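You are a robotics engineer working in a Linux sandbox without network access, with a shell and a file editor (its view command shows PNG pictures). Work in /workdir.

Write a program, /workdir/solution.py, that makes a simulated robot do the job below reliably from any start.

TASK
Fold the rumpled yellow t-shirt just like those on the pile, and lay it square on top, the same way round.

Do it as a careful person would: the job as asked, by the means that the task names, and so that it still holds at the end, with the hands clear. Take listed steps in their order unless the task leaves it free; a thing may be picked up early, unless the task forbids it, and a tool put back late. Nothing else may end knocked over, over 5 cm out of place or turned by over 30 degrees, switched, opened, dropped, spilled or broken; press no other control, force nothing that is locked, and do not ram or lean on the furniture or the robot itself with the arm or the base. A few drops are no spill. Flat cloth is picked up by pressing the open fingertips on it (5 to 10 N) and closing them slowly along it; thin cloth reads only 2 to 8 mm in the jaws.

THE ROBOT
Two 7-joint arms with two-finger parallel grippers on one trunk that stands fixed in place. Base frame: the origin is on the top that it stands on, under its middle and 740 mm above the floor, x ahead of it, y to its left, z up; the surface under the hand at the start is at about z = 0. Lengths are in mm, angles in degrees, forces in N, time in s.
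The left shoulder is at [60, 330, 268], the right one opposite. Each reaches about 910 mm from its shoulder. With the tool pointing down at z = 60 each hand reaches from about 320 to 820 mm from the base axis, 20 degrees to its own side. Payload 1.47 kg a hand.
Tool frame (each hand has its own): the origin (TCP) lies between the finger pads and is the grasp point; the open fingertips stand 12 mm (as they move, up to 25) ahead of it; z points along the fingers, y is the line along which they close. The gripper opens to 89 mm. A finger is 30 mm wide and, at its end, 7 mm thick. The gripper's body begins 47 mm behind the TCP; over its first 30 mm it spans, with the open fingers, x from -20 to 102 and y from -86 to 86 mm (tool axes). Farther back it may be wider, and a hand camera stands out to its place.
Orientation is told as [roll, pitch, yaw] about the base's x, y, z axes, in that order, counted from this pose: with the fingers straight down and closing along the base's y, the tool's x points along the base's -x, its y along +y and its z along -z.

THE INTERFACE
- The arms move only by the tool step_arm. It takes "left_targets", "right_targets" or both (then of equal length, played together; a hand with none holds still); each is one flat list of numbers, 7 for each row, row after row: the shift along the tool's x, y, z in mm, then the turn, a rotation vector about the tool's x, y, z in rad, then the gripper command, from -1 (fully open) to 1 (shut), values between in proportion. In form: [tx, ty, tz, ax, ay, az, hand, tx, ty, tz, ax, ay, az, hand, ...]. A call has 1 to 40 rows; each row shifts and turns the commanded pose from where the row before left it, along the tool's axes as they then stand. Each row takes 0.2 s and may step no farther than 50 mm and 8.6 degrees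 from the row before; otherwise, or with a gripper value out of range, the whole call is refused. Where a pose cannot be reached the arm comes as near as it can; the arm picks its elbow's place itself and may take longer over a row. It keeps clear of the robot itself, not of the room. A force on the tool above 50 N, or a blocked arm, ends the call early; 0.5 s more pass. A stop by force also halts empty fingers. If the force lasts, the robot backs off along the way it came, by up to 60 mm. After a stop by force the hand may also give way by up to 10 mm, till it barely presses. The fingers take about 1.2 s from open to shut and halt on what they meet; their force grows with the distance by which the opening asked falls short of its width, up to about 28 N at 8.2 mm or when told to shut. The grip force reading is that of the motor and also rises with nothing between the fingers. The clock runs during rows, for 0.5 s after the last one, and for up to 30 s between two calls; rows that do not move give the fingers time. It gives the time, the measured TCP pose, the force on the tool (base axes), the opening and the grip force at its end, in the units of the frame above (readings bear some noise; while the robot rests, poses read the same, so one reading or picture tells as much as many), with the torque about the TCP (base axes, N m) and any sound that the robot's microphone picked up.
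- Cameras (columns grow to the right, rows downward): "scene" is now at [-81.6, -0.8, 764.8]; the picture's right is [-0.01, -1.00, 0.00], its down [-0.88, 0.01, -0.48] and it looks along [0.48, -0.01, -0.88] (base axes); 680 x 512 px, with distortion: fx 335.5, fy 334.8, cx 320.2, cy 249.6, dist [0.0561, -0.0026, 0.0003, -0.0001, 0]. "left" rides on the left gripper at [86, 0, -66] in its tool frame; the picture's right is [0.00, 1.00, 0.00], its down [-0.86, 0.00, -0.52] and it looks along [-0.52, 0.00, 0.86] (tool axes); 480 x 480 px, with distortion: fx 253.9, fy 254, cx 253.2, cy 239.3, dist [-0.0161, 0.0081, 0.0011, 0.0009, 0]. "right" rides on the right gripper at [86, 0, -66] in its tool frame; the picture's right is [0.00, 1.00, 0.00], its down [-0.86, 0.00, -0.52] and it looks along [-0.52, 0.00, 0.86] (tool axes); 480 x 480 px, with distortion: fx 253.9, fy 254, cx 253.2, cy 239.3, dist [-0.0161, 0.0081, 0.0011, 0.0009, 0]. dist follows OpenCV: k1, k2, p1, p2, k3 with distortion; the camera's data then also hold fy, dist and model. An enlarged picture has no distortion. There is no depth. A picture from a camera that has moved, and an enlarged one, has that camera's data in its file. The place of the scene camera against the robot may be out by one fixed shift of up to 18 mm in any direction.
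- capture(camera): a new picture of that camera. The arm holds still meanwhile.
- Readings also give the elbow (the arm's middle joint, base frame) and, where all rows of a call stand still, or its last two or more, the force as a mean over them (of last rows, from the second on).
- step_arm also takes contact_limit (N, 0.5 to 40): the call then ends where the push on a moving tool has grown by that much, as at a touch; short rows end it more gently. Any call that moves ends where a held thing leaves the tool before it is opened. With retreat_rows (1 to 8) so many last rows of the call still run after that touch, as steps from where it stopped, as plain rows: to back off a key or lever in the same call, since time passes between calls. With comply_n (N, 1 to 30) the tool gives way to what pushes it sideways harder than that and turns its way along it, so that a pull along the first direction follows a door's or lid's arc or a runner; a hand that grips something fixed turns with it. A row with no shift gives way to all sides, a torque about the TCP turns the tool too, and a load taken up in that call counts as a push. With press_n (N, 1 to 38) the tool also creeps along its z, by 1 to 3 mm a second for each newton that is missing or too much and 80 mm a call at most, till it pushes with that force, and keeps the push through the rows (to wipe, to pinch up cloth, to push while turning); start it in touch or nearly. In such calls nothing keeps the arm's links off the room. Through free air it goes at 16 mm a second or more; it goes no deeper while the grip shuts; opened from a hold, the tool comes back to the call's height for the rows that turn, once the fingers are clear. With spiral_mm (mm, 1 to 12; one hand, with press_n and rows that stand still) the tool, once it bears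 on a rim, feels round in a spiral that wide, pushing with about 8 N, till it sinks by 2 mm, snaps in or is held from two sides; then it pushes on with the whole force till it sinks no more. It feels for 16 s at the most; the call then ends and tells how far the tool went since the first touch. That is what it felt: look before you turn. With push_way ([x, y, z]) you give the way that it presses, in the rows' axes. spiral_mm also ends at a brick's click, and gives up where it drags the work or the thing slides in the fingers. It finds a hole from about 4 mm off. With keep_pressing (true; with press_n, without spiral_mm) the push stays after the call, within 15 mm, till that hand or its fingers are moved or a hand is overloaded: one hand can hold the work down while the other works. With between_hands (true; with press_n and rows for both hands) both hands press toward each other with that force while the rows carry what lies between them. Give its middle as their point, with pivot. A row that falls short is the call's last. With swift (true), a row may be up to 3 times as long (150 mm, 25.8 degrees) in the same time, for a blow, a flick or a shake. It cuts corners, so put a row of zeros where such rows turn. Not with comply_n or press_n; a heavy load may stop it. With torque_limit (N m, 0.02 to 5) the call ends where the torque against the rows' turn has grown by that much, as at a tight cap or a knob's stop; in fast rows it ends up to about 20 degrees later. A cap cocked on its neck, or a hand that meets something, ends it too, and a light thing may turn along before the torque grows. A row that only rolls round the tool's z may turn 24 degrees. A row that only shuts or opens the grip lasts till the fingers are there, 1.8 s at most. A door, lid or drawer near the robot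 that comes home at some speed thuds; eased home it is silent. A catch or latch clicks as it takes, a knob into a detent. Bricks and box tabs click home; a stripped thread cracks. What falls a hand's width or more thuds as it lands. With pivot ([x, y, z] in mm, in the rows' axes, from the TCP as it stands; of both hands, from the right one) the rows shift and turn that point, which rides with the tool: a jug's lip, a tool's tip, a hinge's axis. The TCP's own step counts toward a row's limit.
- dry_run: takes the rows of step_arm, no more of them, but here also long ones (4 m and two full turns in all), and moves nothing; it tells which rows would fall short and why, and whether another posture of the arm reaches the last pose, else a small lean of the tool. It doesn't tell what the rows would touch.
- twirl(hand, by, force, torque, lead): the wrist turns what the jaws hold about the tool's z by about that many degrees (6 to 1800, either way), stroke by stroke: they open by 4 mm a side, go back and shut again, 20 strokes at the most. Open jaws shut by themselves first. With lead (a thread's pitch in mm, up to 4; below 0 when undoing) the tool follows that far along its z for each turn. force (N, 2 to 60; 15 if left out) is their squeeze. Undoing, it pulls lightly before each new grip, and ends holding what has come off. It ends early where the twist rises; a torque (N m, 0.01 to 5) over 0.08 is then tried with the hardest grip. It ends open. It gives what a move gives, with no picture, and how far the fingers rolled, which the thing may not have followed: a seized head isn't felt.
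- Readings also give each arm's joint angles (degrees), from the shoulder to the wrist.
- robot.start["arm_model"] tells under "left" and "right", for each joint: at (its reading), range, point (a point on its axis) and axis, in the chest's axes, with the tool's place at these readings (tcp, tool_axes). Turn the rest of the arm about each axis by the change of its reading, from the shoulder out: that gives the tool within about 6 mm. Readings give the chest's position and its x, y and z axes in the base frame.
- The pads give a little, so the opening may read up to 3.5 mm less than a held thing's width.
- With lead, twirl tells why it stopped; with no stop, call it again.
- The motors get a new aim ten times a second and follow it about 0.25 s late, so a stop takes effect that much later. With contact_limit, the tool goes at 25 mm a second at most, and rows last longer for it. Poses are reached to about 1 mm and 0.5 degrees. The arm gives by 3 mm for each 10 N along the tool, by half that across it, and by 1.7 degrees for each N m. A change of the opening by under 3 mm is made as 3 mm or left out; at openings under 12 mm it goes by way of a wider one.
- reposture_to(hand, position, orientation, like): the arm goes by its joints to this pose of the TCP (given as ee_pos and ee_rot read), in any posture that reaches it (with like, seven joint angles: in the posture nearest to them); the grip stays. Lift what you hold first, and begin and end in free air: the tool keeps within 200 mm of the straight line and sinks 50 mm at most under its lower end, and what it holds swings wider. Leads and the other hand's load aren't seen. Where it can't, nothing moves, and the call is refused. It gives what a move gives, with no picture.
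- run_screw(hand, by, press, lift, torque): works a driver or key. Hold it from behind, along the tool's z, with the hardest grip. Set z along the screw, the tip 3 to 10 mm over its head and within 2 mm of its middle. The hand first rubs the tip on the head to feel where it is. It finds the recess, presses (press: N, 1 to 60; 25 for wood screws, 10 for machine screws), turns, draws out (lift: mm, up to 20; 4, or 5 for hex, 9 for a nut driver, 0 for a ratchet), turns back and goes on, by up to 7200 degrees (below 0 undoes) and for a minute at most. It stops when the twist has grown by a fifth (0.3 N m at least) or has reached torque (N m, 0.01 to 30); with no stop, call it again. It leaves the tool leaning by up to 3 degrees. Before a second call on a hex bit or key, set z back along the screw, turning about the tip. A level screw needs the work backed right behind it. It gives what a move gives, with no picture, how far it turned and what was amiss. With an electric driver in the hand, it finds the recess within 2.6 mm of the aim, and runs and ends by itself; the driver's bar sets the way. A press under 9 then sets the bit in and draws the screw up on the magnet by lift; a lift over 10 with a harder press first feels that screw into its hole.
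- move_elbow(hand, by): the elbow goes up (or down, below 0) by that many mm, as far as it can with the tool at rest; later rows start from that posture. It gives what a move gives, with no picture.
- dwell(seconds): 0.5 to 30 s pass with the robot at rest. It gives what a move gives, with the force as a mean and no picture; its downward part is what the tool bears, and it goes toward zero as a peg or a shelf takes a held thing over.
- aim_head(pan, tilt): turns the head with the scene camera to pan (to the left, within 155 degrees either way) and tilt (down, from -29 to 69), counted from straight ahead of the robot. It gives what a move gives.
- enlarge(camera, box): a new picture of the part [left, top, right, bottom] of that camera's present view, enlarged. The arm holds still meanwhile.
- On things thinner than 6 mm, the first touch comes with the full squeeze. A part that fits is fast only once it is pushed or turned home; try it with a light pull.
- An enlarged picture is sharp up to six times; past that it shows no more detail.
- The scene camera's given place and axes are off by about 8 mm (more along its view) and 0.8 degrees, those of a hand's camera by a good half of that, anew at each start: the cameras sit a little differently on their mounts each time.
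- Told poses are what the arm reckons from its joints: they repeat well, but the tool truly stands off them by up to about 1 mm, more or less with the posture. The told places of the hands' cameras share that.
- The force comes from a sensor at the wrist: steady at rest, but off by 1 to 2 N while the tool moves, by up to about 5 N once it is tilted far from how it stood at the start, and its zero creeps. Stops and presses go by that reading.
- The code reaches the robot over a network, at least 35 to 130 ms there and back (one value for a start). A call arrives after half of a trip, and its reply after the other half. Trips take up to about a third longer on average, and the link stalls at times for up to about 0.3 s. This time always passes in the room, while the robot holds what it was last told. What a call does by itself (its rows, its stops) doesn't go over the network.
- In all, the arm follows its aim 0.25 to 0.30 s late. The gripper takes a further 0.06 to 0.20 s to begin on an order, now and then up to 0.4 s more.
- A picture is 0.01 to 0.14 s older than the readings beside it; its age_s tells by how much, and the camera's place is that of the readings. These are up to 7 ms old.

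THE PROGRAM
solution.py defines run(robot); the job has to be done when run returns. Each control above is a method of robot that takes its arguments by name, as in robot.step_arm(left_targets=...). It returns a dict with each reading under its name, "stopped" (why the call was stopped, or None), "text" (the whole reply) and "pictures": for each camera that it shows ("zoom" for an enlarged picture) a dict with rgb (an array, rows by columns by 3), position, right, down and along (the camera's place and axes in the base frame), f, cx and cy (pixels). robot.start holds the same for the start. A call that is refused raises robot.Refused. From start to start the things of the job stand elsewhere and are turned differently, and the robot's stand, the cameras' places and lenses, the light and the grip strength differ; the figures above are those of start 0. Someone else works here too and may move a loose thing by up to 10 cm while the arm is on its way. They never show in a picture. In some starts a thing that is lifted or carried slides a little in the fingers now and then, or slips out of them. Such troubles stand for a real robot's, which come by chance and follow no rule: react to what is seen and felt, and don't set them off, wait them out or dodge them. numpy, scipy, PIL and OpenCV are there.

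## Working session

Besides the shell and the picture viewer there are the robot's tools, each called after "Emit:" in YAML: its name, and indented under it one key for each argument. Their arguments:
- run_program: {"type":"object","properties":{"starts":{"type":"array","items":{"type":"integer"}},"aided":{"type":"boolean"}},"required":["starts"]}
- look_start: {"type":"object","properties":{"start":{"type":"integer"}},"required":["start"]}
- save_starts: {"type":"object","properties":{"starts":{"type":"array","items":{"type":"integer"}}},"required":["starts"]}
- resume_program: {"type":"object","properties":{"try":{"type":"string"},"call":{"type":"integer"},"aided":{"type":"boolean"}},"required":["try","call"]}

Start 0 reads:
clock: 0.0
left_ee_pos: [419.3, 195.8, 280.5]
left_ee_rot: [0.0, 0.0, 0.0]
left_wrist_force: [0.0, 0.0, 0.0]
left_torque: [0.0, 0.0, 0.0]
left_gripper_width: 88.8
left_finger_force: 0.0
left_joint angles: [84.3, -32.8, -51.5, 125.5, -25.8, 77.7, -136.4]
left_elbow: [87.9, 465.0, 532.0]
right_ee_pos: [378.8, -100.5, 331.1]
right_ee_rot: [0.0, 0.0, 0.0]
right_wrist_force: [0.0, 0.0, 0.0]
right_torque: [0.0, 0.0, 0.0]
right_gripper_width: 88.8
right_finger_force: 0.0
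right_joint angles: [47.7, -17.0, -10.1, 117.1, -3.0, 79.7, -141.4]
right_elbow: [42.1, -363.0, 563.0]
chest position: [0.1, -0.1, 268.2]
chest axes: [[1.0, -0.0002, 0.0], [0.0002, 1.0, 0.0], [0.0, 0.0, 1.0]]
head pan, tilt: [-0.6, 61.6]
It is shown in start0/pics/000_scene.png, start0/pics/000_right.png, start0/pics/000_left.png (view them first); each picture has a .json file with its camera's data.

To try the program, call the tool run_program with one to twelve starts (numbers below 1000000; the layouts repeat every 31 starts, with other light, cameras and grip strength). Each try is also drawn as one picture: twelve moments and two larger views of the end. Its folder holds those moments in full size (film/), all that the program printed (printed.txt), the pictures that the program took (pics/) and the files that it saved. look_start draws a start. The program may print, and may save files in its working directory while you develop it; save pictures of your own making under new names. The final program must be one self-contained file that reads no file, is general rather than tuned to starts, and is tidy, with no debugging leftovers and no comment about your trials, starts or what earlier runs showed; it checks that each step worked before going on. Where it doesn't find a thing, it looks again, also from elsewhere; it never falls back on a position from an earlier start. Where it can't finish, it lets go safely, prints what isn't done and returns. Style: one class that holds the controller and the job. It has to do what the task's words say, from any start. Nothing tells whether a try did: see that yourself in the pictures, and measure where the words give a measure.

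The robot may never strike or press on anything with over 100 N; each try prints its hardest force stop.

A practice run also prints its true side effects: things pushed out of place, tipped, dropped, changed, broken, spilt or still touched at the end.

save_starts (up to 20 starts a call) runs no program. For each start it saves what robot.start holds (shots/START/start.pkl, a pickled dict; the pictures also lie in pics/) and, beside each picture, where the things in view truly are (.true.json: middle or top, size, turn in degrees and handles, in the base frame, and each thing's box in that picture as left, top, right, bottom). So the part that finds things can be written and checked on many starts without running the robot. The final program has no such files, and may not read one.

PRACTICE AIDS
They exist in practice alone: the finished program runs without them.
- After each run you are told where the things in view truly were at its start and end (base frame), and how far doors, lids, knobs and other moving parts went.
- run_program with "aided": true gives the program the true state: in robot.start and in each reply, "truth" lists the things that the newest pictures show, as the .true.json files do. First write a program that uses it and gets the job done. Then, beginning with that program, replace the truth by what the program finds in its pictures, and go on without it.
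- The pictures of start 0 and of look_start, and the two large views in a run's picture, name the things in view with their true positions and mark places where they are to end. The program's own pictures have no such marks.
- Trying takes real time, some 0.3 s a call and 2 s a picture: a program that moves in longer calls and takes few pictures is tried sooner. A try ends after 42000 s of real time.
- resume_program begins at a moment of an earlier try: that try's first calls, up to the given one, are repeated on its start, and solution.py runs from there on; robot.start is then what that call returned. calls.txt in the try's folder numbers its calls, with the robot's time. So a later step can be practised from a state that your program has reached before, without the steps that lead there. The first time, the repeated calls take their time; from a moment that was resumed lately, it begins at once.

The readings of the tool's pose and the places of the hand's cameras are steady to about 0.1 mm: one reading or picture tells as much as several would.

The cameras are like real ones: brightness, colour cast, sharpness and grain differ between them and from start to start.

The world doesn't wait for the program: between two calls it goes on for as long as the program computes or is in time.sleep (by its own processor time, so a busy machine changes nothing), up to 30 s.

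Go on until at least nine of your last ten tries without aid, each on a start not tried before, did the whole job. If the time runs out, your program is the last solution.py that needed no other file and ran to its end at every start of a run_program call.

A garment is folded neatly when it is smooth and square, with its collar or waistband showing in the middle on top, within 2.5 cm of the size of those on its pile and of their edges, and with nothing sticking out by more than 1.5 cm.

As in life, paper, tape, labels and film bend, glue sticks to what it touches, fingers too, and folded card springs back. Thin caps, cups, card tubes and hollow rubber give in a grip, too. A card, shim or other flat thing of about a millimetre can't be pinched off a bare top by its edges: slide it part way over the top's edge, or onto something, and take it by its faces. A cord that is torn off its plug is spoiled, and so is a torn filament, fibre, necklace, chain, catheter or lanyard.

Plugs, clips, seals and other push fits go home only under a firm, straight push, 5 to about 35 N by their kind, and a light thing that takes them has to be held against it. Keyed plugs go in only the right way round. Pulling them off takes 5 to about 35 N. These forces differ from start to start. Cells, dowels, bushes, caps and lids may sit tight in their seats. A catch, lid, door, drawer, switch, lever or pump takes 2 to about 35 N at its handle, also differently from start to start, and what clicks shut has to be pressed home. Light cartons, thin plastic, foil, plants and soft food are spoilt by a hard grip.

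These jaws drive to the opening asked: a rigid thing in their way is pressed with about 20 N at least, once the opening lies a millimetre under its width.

```bash
cd /workdir; ls -laR . | head -50; cat start0/pics/*.json; nproc; free -g; python3 -c "import sys, numpy, scipy, cv2, PIL; print(sys.version, numpy.__version__, scipy.__version__, cv2.__version__, PIL.__version__)"; pip list 2>/dev/null
```

```text
.:
total 16
drwxr-xr-x  4 agent agent 4096 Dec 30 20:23 .
drwxr-xr-x 22 root  root  4096 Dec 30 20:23 ..
drwxr-xr-x  2 agent agent 4096 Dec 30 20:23 pics
drwxr-xr-x  3 agent agent 4096 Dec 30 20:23 start0

./pics:
total 8
drwxr-xr-x 2 agent agent 4096 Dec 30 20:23 .
drwxr-xr-x 4 agent agent 4096 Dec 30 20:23 ..

./start0:
total 12
drwxr-xr-x 3 agent agent 4096 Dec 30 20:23 .
drwxr-xr-x 4 agent agent 4096 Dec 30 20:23 ..
drwxr-xr-x 2 agent agent 4096 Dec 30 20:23 pics

./start0/pics:
total 920
drwxr-xr-x 2 agent agent   4096 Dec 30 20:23 .
drwxr-xr-x 3 agent agent   4096 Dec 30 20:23 ..
-rw-r--r-- 1 agent agent    271 Jan  1  1970 000_left.json
-rw-r--r-- 1 agent agent 228195 Jan  1  1970 000_left.png
-rw-r--r-- 1 agent agent    269 Jan  1  1970 000_right.json
-rw-r--r-- 1 agent agent 275704 Jan  1  1970 000_right.png
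-rw-r--r-- 1 agent agent    274 Jan  1  1970 000_scene.json
-rw-r--r-- 1 agent agent 413429 Jan  1  1970 000_scene.png
{"position": [332.7, 195.7, 346.9], "right": [-0.0005, 1.0, 0.0015], "down": [0.8557, -0.0003, 0.5176], "along": [0.5176, 0.0015, -0.8557], "f": 253.9, "cx": 253.2, "cy": 239.3, "fy": 254.0, "dist": [-0.0161, 0.0081, 0.0011, 0.0009, 0], "model": "radial", "age_s": 0.068}{"position": [292.4, -100.2, 397.6], "right": [0.001, 1.0, 0.0003], "down": [0.8554, -0.0011, 0.518], "along": [0.518, -0.0003, -0.8554], "f": 253.9, "cx": 253.2, "cy": 239.3, "fy": 254.0, "dist": [-0.0161, 0.0081, 0.0011, 0.0009, 0], "model": "radial", "age_s": 0.075}{"position": [-81.6, -0.8, 764.8], "right": [-0.0113, -0.9999, 0.0], "down": [-0.8793, 0.0099, -0.4762], "along": [0.4762, -0.0054, -0.8793], "f": 335.5, "cx": 320.2, "cy": 249.6, "fy": 334.8, "dist": [0.0561, -0.0026, 0.0003, -0.0001, 0], "model": "radial", "age_s": 0.083}2
               total        used        free      shared  buff/cache   available
Mem:               3           0           3           0           0           3
Swap:              0           0           0
3.13.15 (main, Aug  5 2026, 12:25:43) [GCC 15.3.0] 2.3.5 1.16.1 4.12.0 12.3.0
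```

View /workdir/start0/pics/000_scene.png

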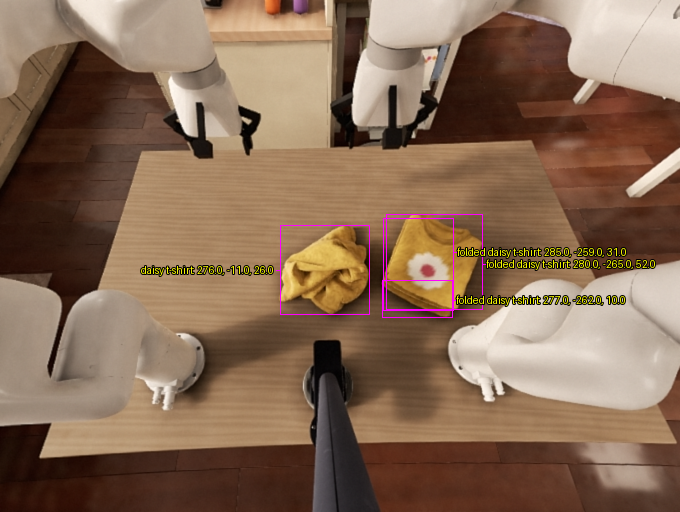

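View /workdir/start0/pics/000_left.png

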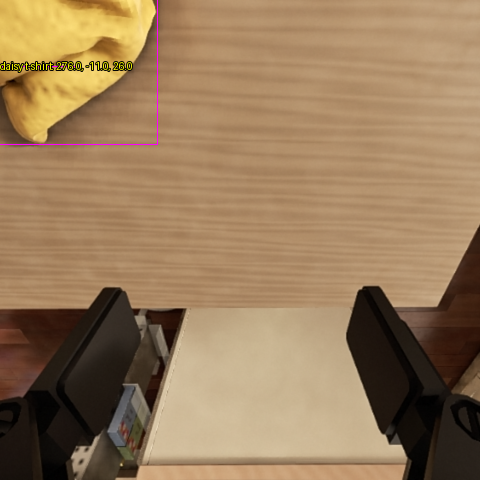

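View /workdir/start0/pics/000_right.png

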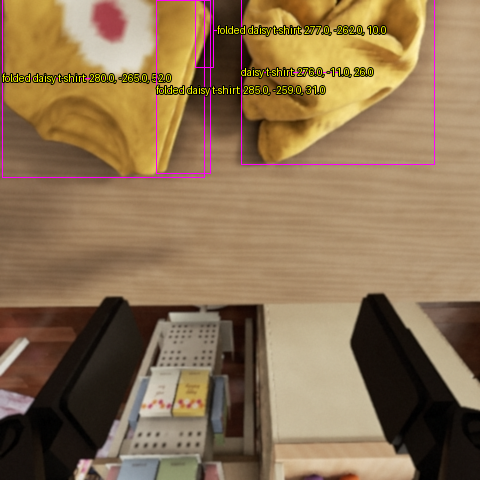

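Emit:
save_starts:
  starts: [0,1,2,3,4,5,6,7,8,9,10,11,12,13,14,15,16,17,18,19]

```text
shots/0: start.pkl, pics/000_scene.true.json, pics/000_right.true.json, pics/000_left.true.json
shots/1: start.pkl, pics/000_scene.true.json, pics/000_right.true.json, pics/000_left.true.json
shots/2: start.pkl, pics/000_scene.true.json, pics/000_right.true.json, pics/000_left.true.json
shots/3: start.pkl, pics/000_scene.true.json, pics/000_right.true.json, pics/000_left.true.json
shots/4: start.pkl, pics/000_scene.true.json, pics/000_right.true.json, pics/000_left.true.json
shots/5: start.pkl, pics/000_scene.true.json, pics/000_right.true.json, pics/000_left.true.json
shots/6: start.pkl, pics/000_scene.true.json, pics/000_right.true.json, pics/000_left.true.json
shots/7: start.pkl, pics/000_scene.true.json, pics/000_right.true.json, pics/000_left.true.json
shots/8: start.pkl, pics/000_scene.true.json, pics/000_right.true.json, pics/000_left.true.json
shots/9: start.pkl, pics/000_scene.true.json, pics/000_right.true.json, pics/000_left.true.json
shots/10: start.pkl, pics/000_scene.true.json, pics/000_right.true.json, pics/000_left.true.json
shots/11: start.pkl, pics/000_scene.true.json, pics/000_right.true.json, pics/000_left.true.json
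shots/12: start.pkl, pics/000_scene.true.json, pics/000_right.true.json, pics/000_left.true.json
shots/13: start.pkl, pics/000_scene.true.json, pics/000_right.true.json, pics/000_left.true.json
shots/14: start.pkl, pics/000_scene.true.json, pics/000_right.true.json, pics/000_left.true.json
shots/15: start.pkl, pics/000_scene.true.json, pics/000_right.true.json, pics/000_left.true.json
shots/16: start.pkl, pics/000_scene.true.json, pics/000_right.true.json, pics/000_left.true.json
shots/17: start.pkl, pics/000_scene.true.json, pics/000_right.true.json, pics/000_left.true.json
shots/18: start.pkl, pics/000_scene.true.json, pics/000_right.true.json, pics/000_left.true.json
shots/19: start.pkl, pics/000_scene.true.json, pics/000_right.true.json, pics/000_left.true.json
```

```bash
cd /workdir; ls -R shots | head -40
```

```text
shots:
0
1
10
11
12
13
14
15
16
17
18
19
2
3
4
5
6
7
8
9

shots/0:
pics
start.pkl

shots/0/pics:
000_left.json
000_left.png
000_left.true.json
000_right.json
000_right.png
000_right.true.json
000_scene.json
000_scene.png
000_scene.true.json

shots/1:
pics
start.pkl
```

```bash
cd /workdir; cat shots/0/pics/000_scene.true.json; echo; python3 -c "
import pickle,pprint
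d=pickle.load(open('shots/0/start.pkl','rb'))
for k,v in d.items():
    if k=='pictures':
        for c,p in v.items():
            print(c,{a:(b if a!='rgb' else b.shape) for a,b in p.items()})
    else: print(k,repr(v))
"
python3 -c "
from PIL import Image
W,H=680,512
for j in range(2):
    im=Image.new('RGB',(W*3,H*3))
    for i in range(9):
        im.paste(Image.open(f'shots/{j*9+i+1}/pics/000_scene.png'),((i%3)*W,(i//3)*H))
    im.save(f'/tmp/m{j}.png')
"
```

```text
{"time_s": 0.0, "things": [{"name": "daisy t-shirt", "centre": [276.0, -11.0, 26.0], "corners": [[398.0, -68.0, 7.0], [274.0, 103.0, 8.0], [159.0, -12.0, 5.0], [240.0, -105.0, 31.0]], "top_z": 73.0, "own_corners": [[295.0, -12.0, 1.0], [245.0, 32.0, 1.0], [213.0, 60.0, 5.0], [361.0, -61.0, 1.0]], "lies_open": 0.24, "neck": [240.0, 98.0, 1.0], "box": [280, 225, 369, 314]}, {"name": "folded daisy t-shirt", "centre": [280.0, -265.0, 52.0], "size": [189.0, 229.0, 21.0], "yaw": -119.0, "tilt": 0, "foot_top_z": [42.0, 62.0], "box": [386, 214, 482, 309]}, {"name": "folded daisy t-shirt", "centre": [285.0, -259.0, 31.0], "size": [189.0, 229.0, 21.0], "yaw": -118.0, "tilt": 0, "foot_top_z": [18.0, 43.0], "box": [383, 218, 453, 310]}, {"name": "folded daisy t-shirt", "centre": [277.0, -262.0, 10.0], "size": [189.0, 229.0, 21.0], "yaw": -121.0, "tilt": 0, "foot_top_z": [-2.0, 22.0], "box": [382, 280, 452, 317]}]}
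stopped None
text 'clock: 0.0\nleft_ee_pos: [419.3, 195.8, 280.5]\nleft_ee_rot: [0.0, 0.0, 0.0]\nleft_wrist_force: [0.0, 0.0, 0.0]\nleft_torque: [0.0, 0.0, 0.0]\nleft_gripper_width: 88.8\nleft_finger_force: 0.0\nleft_joint angles: [84.3, -32.8, -51.5, 125.5, -25.8, 77.7, -136.4]\nleft_elbow: [87.9, 465.0, 532.0]\nright_ee_pos: [378.8, -100.5, 331.1]\nright_ee_rot: [0.0, 0.0, 0.0]\nright_wrist_force: [0.0, 0.0, 0.0]\nright_torque: [0.0, 0.0, 0.0]\nright_gripper_width: 88.8\nright_finger_force: 0.0\nright_joint angles: [47.7, -17.0, -10.1, 117.1, -3.0, 79.7, -141.4]\nright_elbow: [42.1, -363.0, 563.0]\nchest position: [0.1, -0.1, 268.2]\nchest axes: [[1.0, -0.0002, 0.0], [0.0002, 1.0, 0.0], [0.0, 0.0, 1.0]]\nhead pan, tilt: [-0.6, 61.6]'
clock 0.0
left_ee_pos [419.3, 195.8, 280.5]
left_ee_rot [0.0, 0.0, 0.0]
left_wrist_force [0.0, 0.0, 0.0]
left_torque [0.0, 0.0, 0.0]
left_gripper_width 88.8
left_finger_force 0.0
left_joint angles [84.3, -32.8, -51.5, 125.5, -25.8, 77.7, -136.4]
left_elbow [87.9, 465.0, 532.0]
right_ee_pos [378.8, -100.5, 331.1]
right_ee_rot [0.0, 0.0, 0.0]
right_wrist_force [0.0, 0.0, 0.0]
right_torque [0.0, 0.0, 0.0]
right_gripper_width 88.8
right_finger_force 0.0
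right_joint angles [47.7, -17.0, -10.1, 117.1, -3.0, 79.7, -141.4]
right_elbow [42.1, -363.0, 563.0]
chest position [0.1, -0.1, 268.2]
chest axes [[1.0, -0.0002, 0.0], [0.0002, 1.0, 0.0], [0.0, 0.0, 1.0]]
head pan, tilt [-0.6, 61.6]
scene {'position': array([-81.6,  -0.8, 764.8]), 'right': array([-0.0113, -0.9999,  0.    ]), 'down': array([-0.8793,  0.0099, -0.4762]), 'along': array([ 0.4762, -0.0054, -0.8793]), 'f': 335.5, 'cx': 320.2, 'cy': 249.6, 'fy': 334.8, 'dist': array([ 0.0561, -0.0026,  0.0003, -0.0001,  0.    ]), 'model': 'radial', 'age_s': 0.083, 'rgb': (512, 680, 3)}
right {'position': array([ 292.4, -100.2,  397.6]), 'right': array([1.e-03, 1.e+00, 3.e-04]), 'down': array([ 0.8554, -0.0011,  0.518 ]), 'along': array([ 5.180e-01, -3.000e-04, -8.554e-01]), 'f': 253.9, 'cx': 253.2, 'cy': 239.3, 'fy': 254.0, 'dist': array([-0.0161,  0.0081,  0.0011,  0.0009,  0.    ]), 'model': 'radial', 'age_s': 0.075, 'rgb': (480, 480, 3)}
left {'position': array([332.7, 195.7, 346.9]), 'right': array([-5.0e-04,  1.0e+00,  1.5e-03]), 'down': array([ 8.557e-01, -3.000e-04,  5.176e-01]), 'along': array([ 0.5176,  0.0015, -0.8557]), 'f': 253.9, 'cx': 253.2, 'cy': 239.3, 'fy': 254.0, 'dist': array([-0.0161,  0.0081,  0.0011,  0.0009,  0.    ]), 'model': 'radial', 'age_s': 0.068, 'rgb': (480, 480, 3)}
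arm_model {'left': {'at': [84.3, -32.83, -51.5, 125.46, -25.77, 77.74, -136.36], 'range': [[-175.0, 175.0], [-116.0, 118.0], [-175.0, 175.0], [-3.0, 181.0], [-175.0, 175.0], [-95.0, 178.0], [-175.0, 175.0]], 'point': [[60.0, 330.0, 0.0], [60.0, 330.0, 0.0], [44.2, 488.0, 246.2], [87.8, 464.8, 264.0], [364.2, 248.2, 259.4], [364.2, 248.2, 259.4], [419.3, 195.9, 162.4]], 'axis': [[0.0, 0.0, -1.0], [0.9951, 0.0993, 0.0], [0.0538, -0.5394, -0.8403], [0.5542, 0.7162, -0.4242], [-0.7078, 0.6736, 0.2126], [0.6895, 0.7243, 0.0007], [-0.0003, -0.0007, 1.0]], 'slides': [False, False, False, False, False, False, False], 'tcp': [419.3, 196.0, 12.6], 'tool_axes': [[-1.0, -0.0008, -0.0003], [-0.0008, 1.0, 0.0007], [0.0003, 0.0007, -1.0]]}, 'right': {'at': [47.66, -17.03, -10.08, 117.11, -3.05, 79.67, -141.4], 'range': [[-175.0, 175.0], [-116.0, 118.0], [-175.0, 175.0], [-3.0, 181.0], [-175.0, 175.0], [-95.0, 178.0], [-175.0, 175.0]], 'point': [[60.0, -330.0, 0.0], [60.0, -330.0, 0.0], [2.2, -393.4, 280.2], [42.3, -363.1, 295.3], [319.2, -147.6, 310.1], [319.2, -147.6, 310.1], [378.7, -100.3, 213.1]], 'axis': [[0.0, 0.0, 1.0], [-0.7392, 0.6735, 0.0], [-0.1972, -0.2165, 0.9562], [-0.615, 0.7868, 0.0513], [0.7694, 0.6131, -0.1791], [-0.6233, 0.782, -0.001], [0.0008, -0.0007, -1.0]], 'slides': [False, False, False, False, False, False, False], 'tcp': [378.8, -100.4, 63.3], 'tool_axes': [[-1.0, 0.0006, -0.0008], [0.0006, 1.0, -0.0007], [0.0008, -0.0007, -1.0]]}}
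```

View /tmp/m0.png

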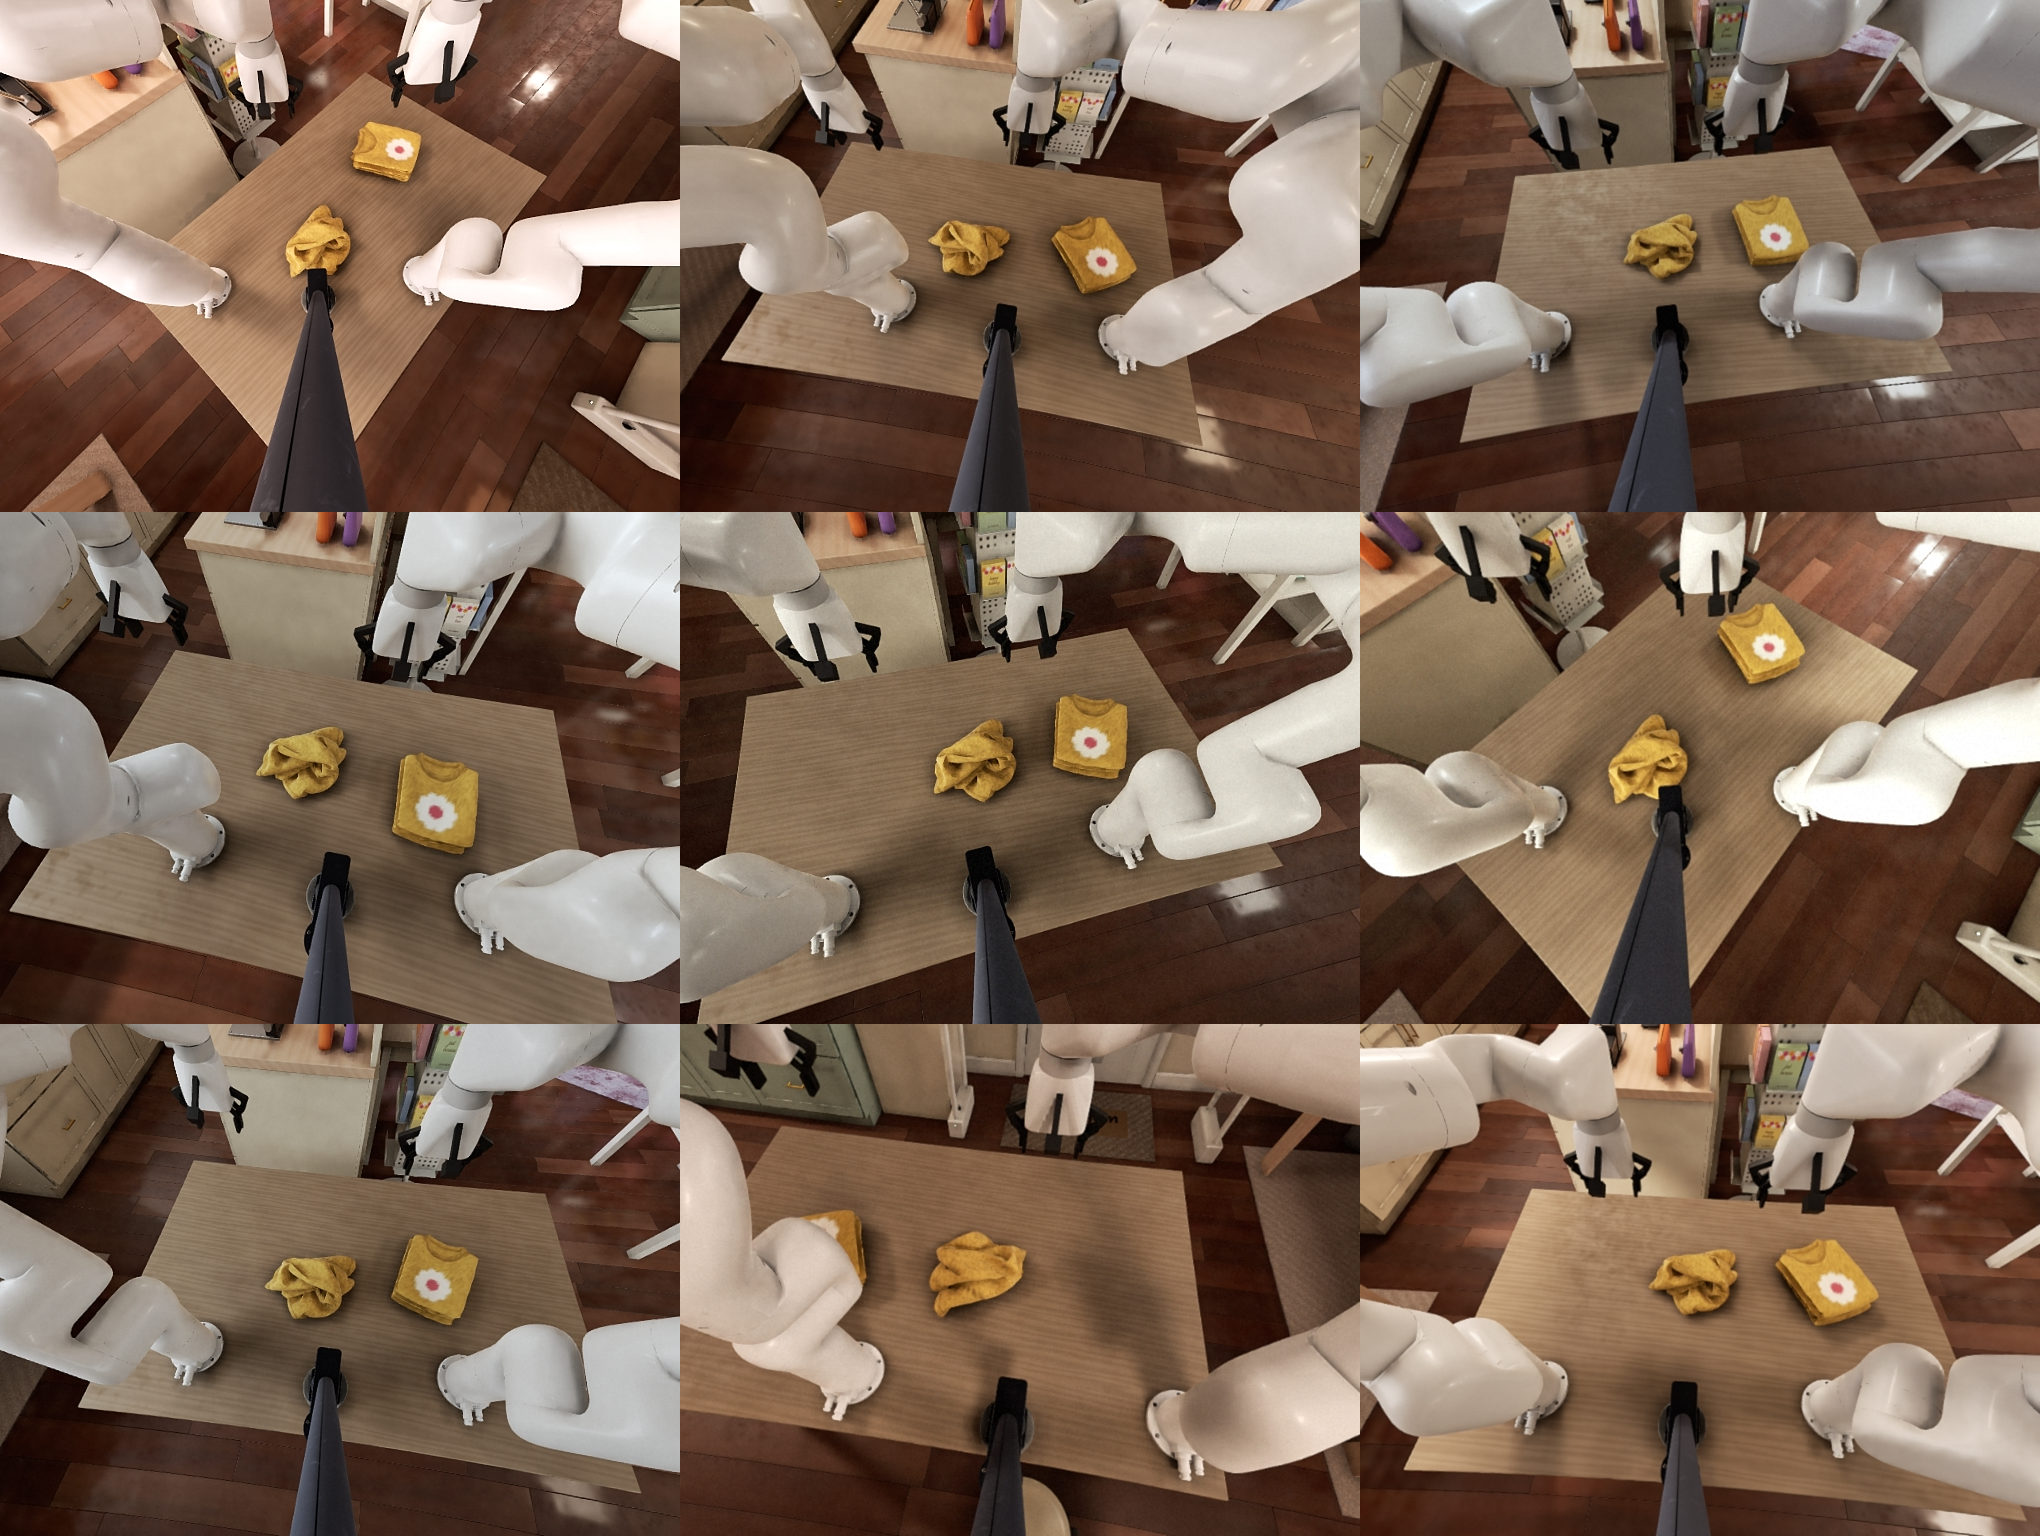

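Emit:
save_starts:
  starts: [20,21,22,23,24,25,26,27,28,29,30,31,32,33,39,62]

```text
shots/20: start.pkl, pics/000_scene.true.json, pics/000_right.true.json, pics/000_left.true.json
shots/21: start.pkl, pics/000_scene.true.json, pics/000_right.true.json, pics/000_left.true.json
shots/22: start.pkl, pics/000_scene.true.json, pics/000_right.true.json, pics/000_left.true.json
shots/23: start.pkl, pics/000_scene.true.json, pics/000_right.true.json, pics/000_left.true.json
shots/24: start.pkl, pics/000_scene.true.json, pics/000_right.true.json, pics/000_left.true.json
shots/25: start.pkl, pics/000_scene.true.json, pics/000_right.true.json, pics/000_left.true.json
shots/26: start.pkl, pics/000_scene.true.json, pics/000_right.true.json, pics/000_left.true.json
shots/27: start.pkl, pics/000_scene.true.json, pics/000_right.true.json, pics/000_left.true.json
shots/28: start.pkl, pics/000_scene.true.json, pics/000_right.true.json, pics/000_left.true.json
shots/29: start.pkl, pics/000_scene.true.json, pics/000_right.true.json, pics/000_left.true.json
shots/30: start.pkl, pics/000_scene.true.json, pics/000_right.true.json, pics/000_left.true.json
shots/31: start.pkl, pics/000_scene.true.json, pics/000_right.true.json, pics/000_left.true.json
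shots/32: start.pkl, pics/000_scene.true.json, pics/000_right.true.json, pics/000_left.true.json
shots/33: start.pkl, pics/000_scene.true.json, pics/000_right.true.json, pics/000_left.true.json
shots/39: start.pkl, pics/000_scene.true.json, pics/000_right.true.json, pics/000_left.true.json
shots/62: start.pkl, pics/000_scene.true.json, pics/000_right.true.json, pics/000_left.true.json
```

View /tmp/m1.png

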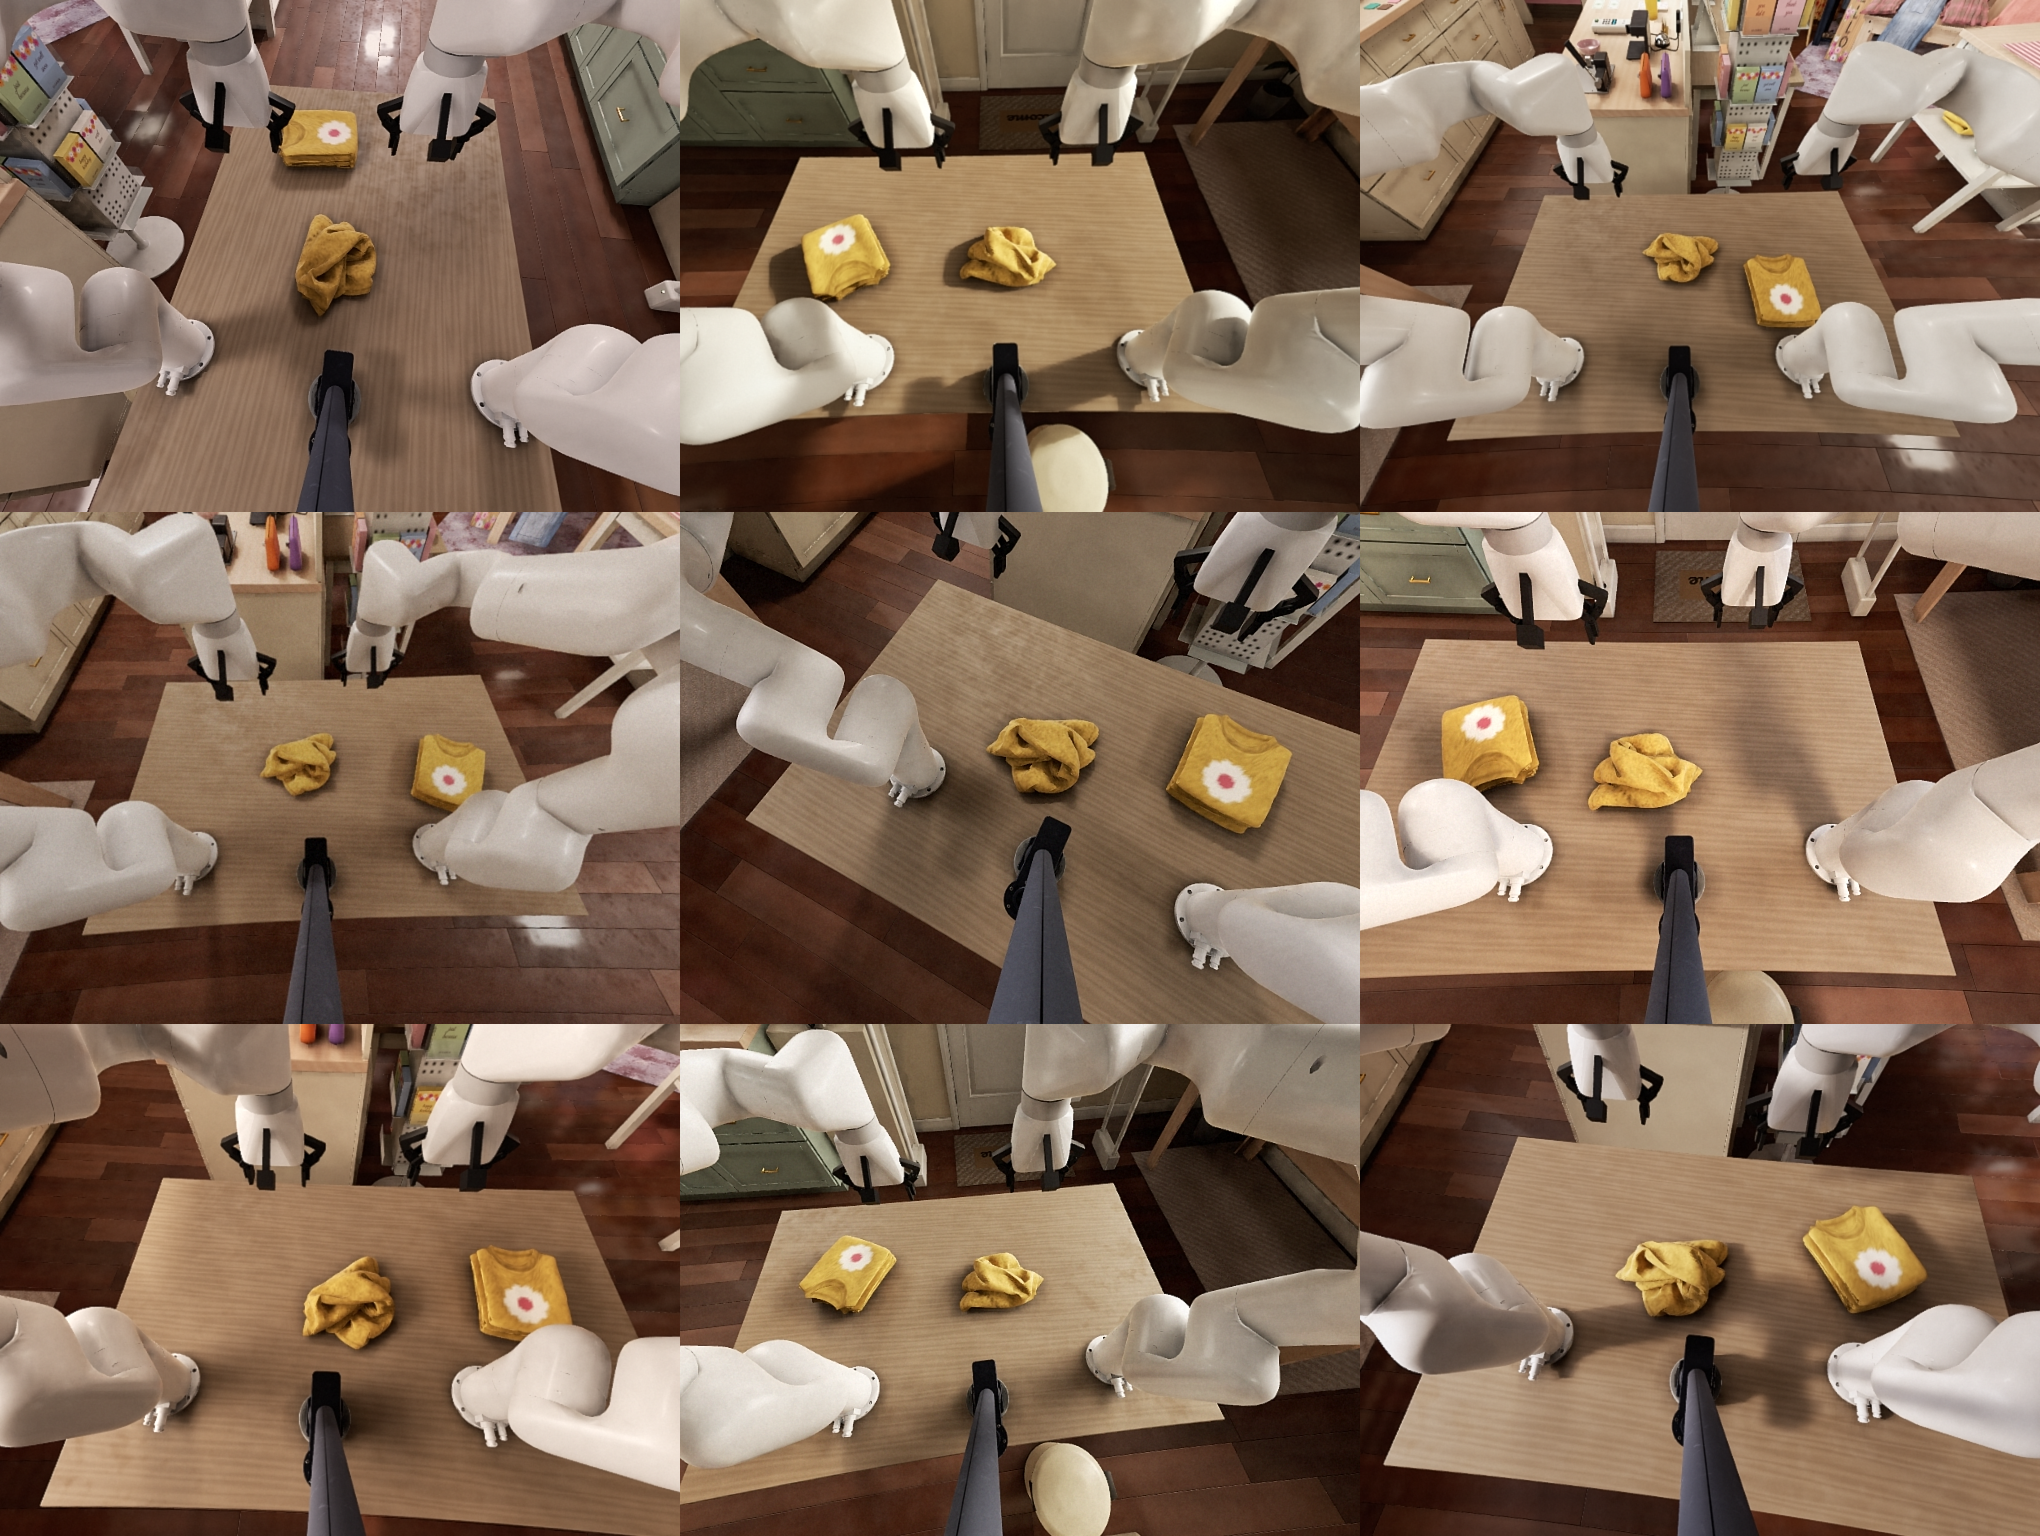

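```bash
cd /workdir; python3 -c "
import json,pickle,numpy as np
for s in list(range(34))+[39,62]:
    t=json.load(open(f'shots/{s}/pics/000_scene.true.json'))['things']
    d=pickle.load(open(f'shots/{s}/start.pkl','rb'))
    sh=[x for x in t if x['name']=='daisy t-shirt'][0]
    p=sorted([x for x in t if x['name'].startswith('folded')],key=lambda x:-x['centre'][2])
    c=d['pictures']['scene']
    print(s,sh['centre'],sh['lies_open'],'neck',sh['neck'],'pile',len(p),p[0]['centre'],p[0]['size'],p[0]['yaw'],'cam',c['position'],round(c['f']),d['head pan, tilt'],d['chest position'], set(x['name'] for x in t)-{'daisy t-shirt','folded daisy t-shirt'})
"
mkdir -p dev; cat > dev/geo.py <<'E'
import numpy as np, cv2
def project(cam,P):
    P=np.asarray(P,float)-np.asarray(cam['position'])
    x=P@np.asarray(cam['right']);y=P@np.asarray(cam['down']);z=P@np.asarray(cam['along'])
    bad=z<1
    z=np.where(bad,1,z)
    x=x/z;y=y/z
    d=cam.get('dist')
    if d is not None:
        k1,k2,p1,p2,k3=d
        r2=x*x+y*y
        bad|=r2>3
        g=1+k1*r2+k2*r2*r2+k3*r2**3
        x,y=x*g+2*p1*x*y+p2*(r2+2*x*x),y*g+p1*(r2+2*y*y)+2*p2*x*y
    u=cam['f']*x+cam['cx'];v=cam.get('fy',cam['f'])*y+cam['cy']
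    return np.where(bad,-1e4,u),np.where(bad,-1e4,v)
def top(cam,x0=-300,x1=1000,y0=-750,y1=750,res=3,z=0):
    xs=np.arange(x1,x0,-res);ys=np.arange(y1,y0,-res)
    X,Y=np.meshgrid(xs,ys,indexing='ij')
    u,v=project(cam,np.dstack([X,Y,np.full(X.shape,z)]))
    return cv2.remap(cam['rgb'],u.astype('f'),v.astype('f'),cv2.INTER_CUBIC)
E
cat > dev/maps.py <<'E'
import pickle,sys,numpy as np,cv2
from geo import *
ims=[]
for s in range(32):
    d=pickle.load(open(f'../shots/{s}/start.pkl','rb'))
    im=top(d['pictures']['scene'],res=5)
    for x in range(-200,1000,200): cv2.line(im,(0,(1000-x)//5),(300,(1000-x)//5),(0,255,255) if x==0 else (90,120,120),1)
    for y in range(-600,700,200): cv2.line(im,((750-y)//5,0),((750-y)//5,300),(0,255,255) if y==0 else (90,120,120),1)
    cv2.putText(im,str(s),(5,20),0,0.7,(0,255,0),2)
    ims.append(im)
while len(ims)%6: ims.append(ims[0]*0)
m=np.vstack([np.hstack(ims[i:i+6]) for i in range(0,len(ims),6)])
cv2.imwrite('/tmp/maps.png',m[...,::-1])
E
cd dev; python3 maps.py
```

```text
0 [276.0, -11.0, 26.0] 0.24 neck [240.0, 98.0, 1.0] pile 3 [280.0, -265.0, 52.0] [189.0, 229.0, 21.0] -119.0 cam [-81.6  -0.8 764.8] 336 [-0.6, 61.6] [0.1, -0.1, 268.2] set()
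1 [190.0, -10.0, 26.0] 0.23 neck [125.0, 85.0, 1.0] pile 3 [518.0, -266.0, 52.0] [189.0, 229.0, 21.0] -22.0 cam [-95.8  -4.1 754.4] 249 [-3.6, 69.8] [-0.1, -0.0, 268.3] set()
2 [269.0, 144.0, 26.0] 0.24 neck [301.0, 255.0, 1.0] pile 3 [302.0, -238.0, 52.0] [189.0, 229.0, 21.0] -59.0 cam [-87.2  11.8 761. ] 256 [9.2, 64.4] [-0.0, 0.2, 267.9] set()
3 [295.0, -15.0, 26.0] 0.24 neck [290.0, 100.0, 1.0] pile 3 [302.0, -350.0, 52.0] [189.0, 229.0, 21.0] -87.0 cam [-85.2  -9.2 762.2] 265 [-7.0, 63.4] [-0.1, -0.0, 268.0] set()
4 [327.0, 125.0, 26.0] 0.24 neck [300.0, 237.0, 1.0] pile 3 [274.0, -212.0, 52.0] [189.0, 229.0, 21.0] -94.0 cam [-81.6  15.7 766.1] 316 [11.3, 60.6] [0.0, 0.0, 267.9] set()
5 [324.0, -53.0, 26.0] 0.24 neck [304.0, 61.0, 1.0] pile 3 [318.0, -359.0, 52.0] [189.0, 229.0, 21.0] -115.0 cam [-85.2 -19.1 763.8] 325 [-14.3, 62.3] [-0.1, 0.1, 267.9] set()
6 [173.0, 52.0, 26.0] 0.24 neck [109.0, 147.0, 1.0] pile 3 [515.0, -295.0, 52.0] [189.0, 229.0, 21.0] -69.0 cam [-99.1  -4.6 752.4] 294 [-4.2, 71.6] [-0.0, -0.0, 268.0] set()
7 [272.0, 58.0, 26.0] 0.24 neck [282.0, 173.0, 1.0] pile 3 [328.0, -267.0, 52.0] [189.0, 229.0, 21.0] -109.0 cam [-84.2   9.4 763. ] 290 [7.0, 62.8] [-0.0, -0.2, 268.2] set()
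8 [329.0, 126.0, 26.0] 0.24 neck [367.0, 17.0, 1.0] pile 3 [305.0, 484.0, 52.0] [189.0, 229.0, 21.0] 111.0 cam [-81.4  11.9 765.6] 352 [8.6, 60.9] [-0.1, 0.2, 268.0] set()
9 [379.0, -25.0, 26.0] 0.24 neck [382.0, 90.0, 1.0] pile 3 [390.0, -361.0, 52.0] [189.0, 229.0, 21.0] -65.0 cam [-77.1   5.1 768.9] 317 [3.5, 58.6] [-0.0, -0.1, 267.9] set()Traceback (most recent call last):
  File "<string>", line 9, in <module>
    print(s,sh['centre'],sh['lies_open'],'neck',sh['neck'],'pile',len(p),p[0]['centre'],p[0]['size'],p[0]['yaw'],'cam',c['position'],round(c['f']),d['head pan, tilt'],d['chest position'], set(x['name'] for x in t)-{'daisy t-shirt','folded daisy t-shirt'})
                                                                         ~^^^
IndexError: list index out of range
```

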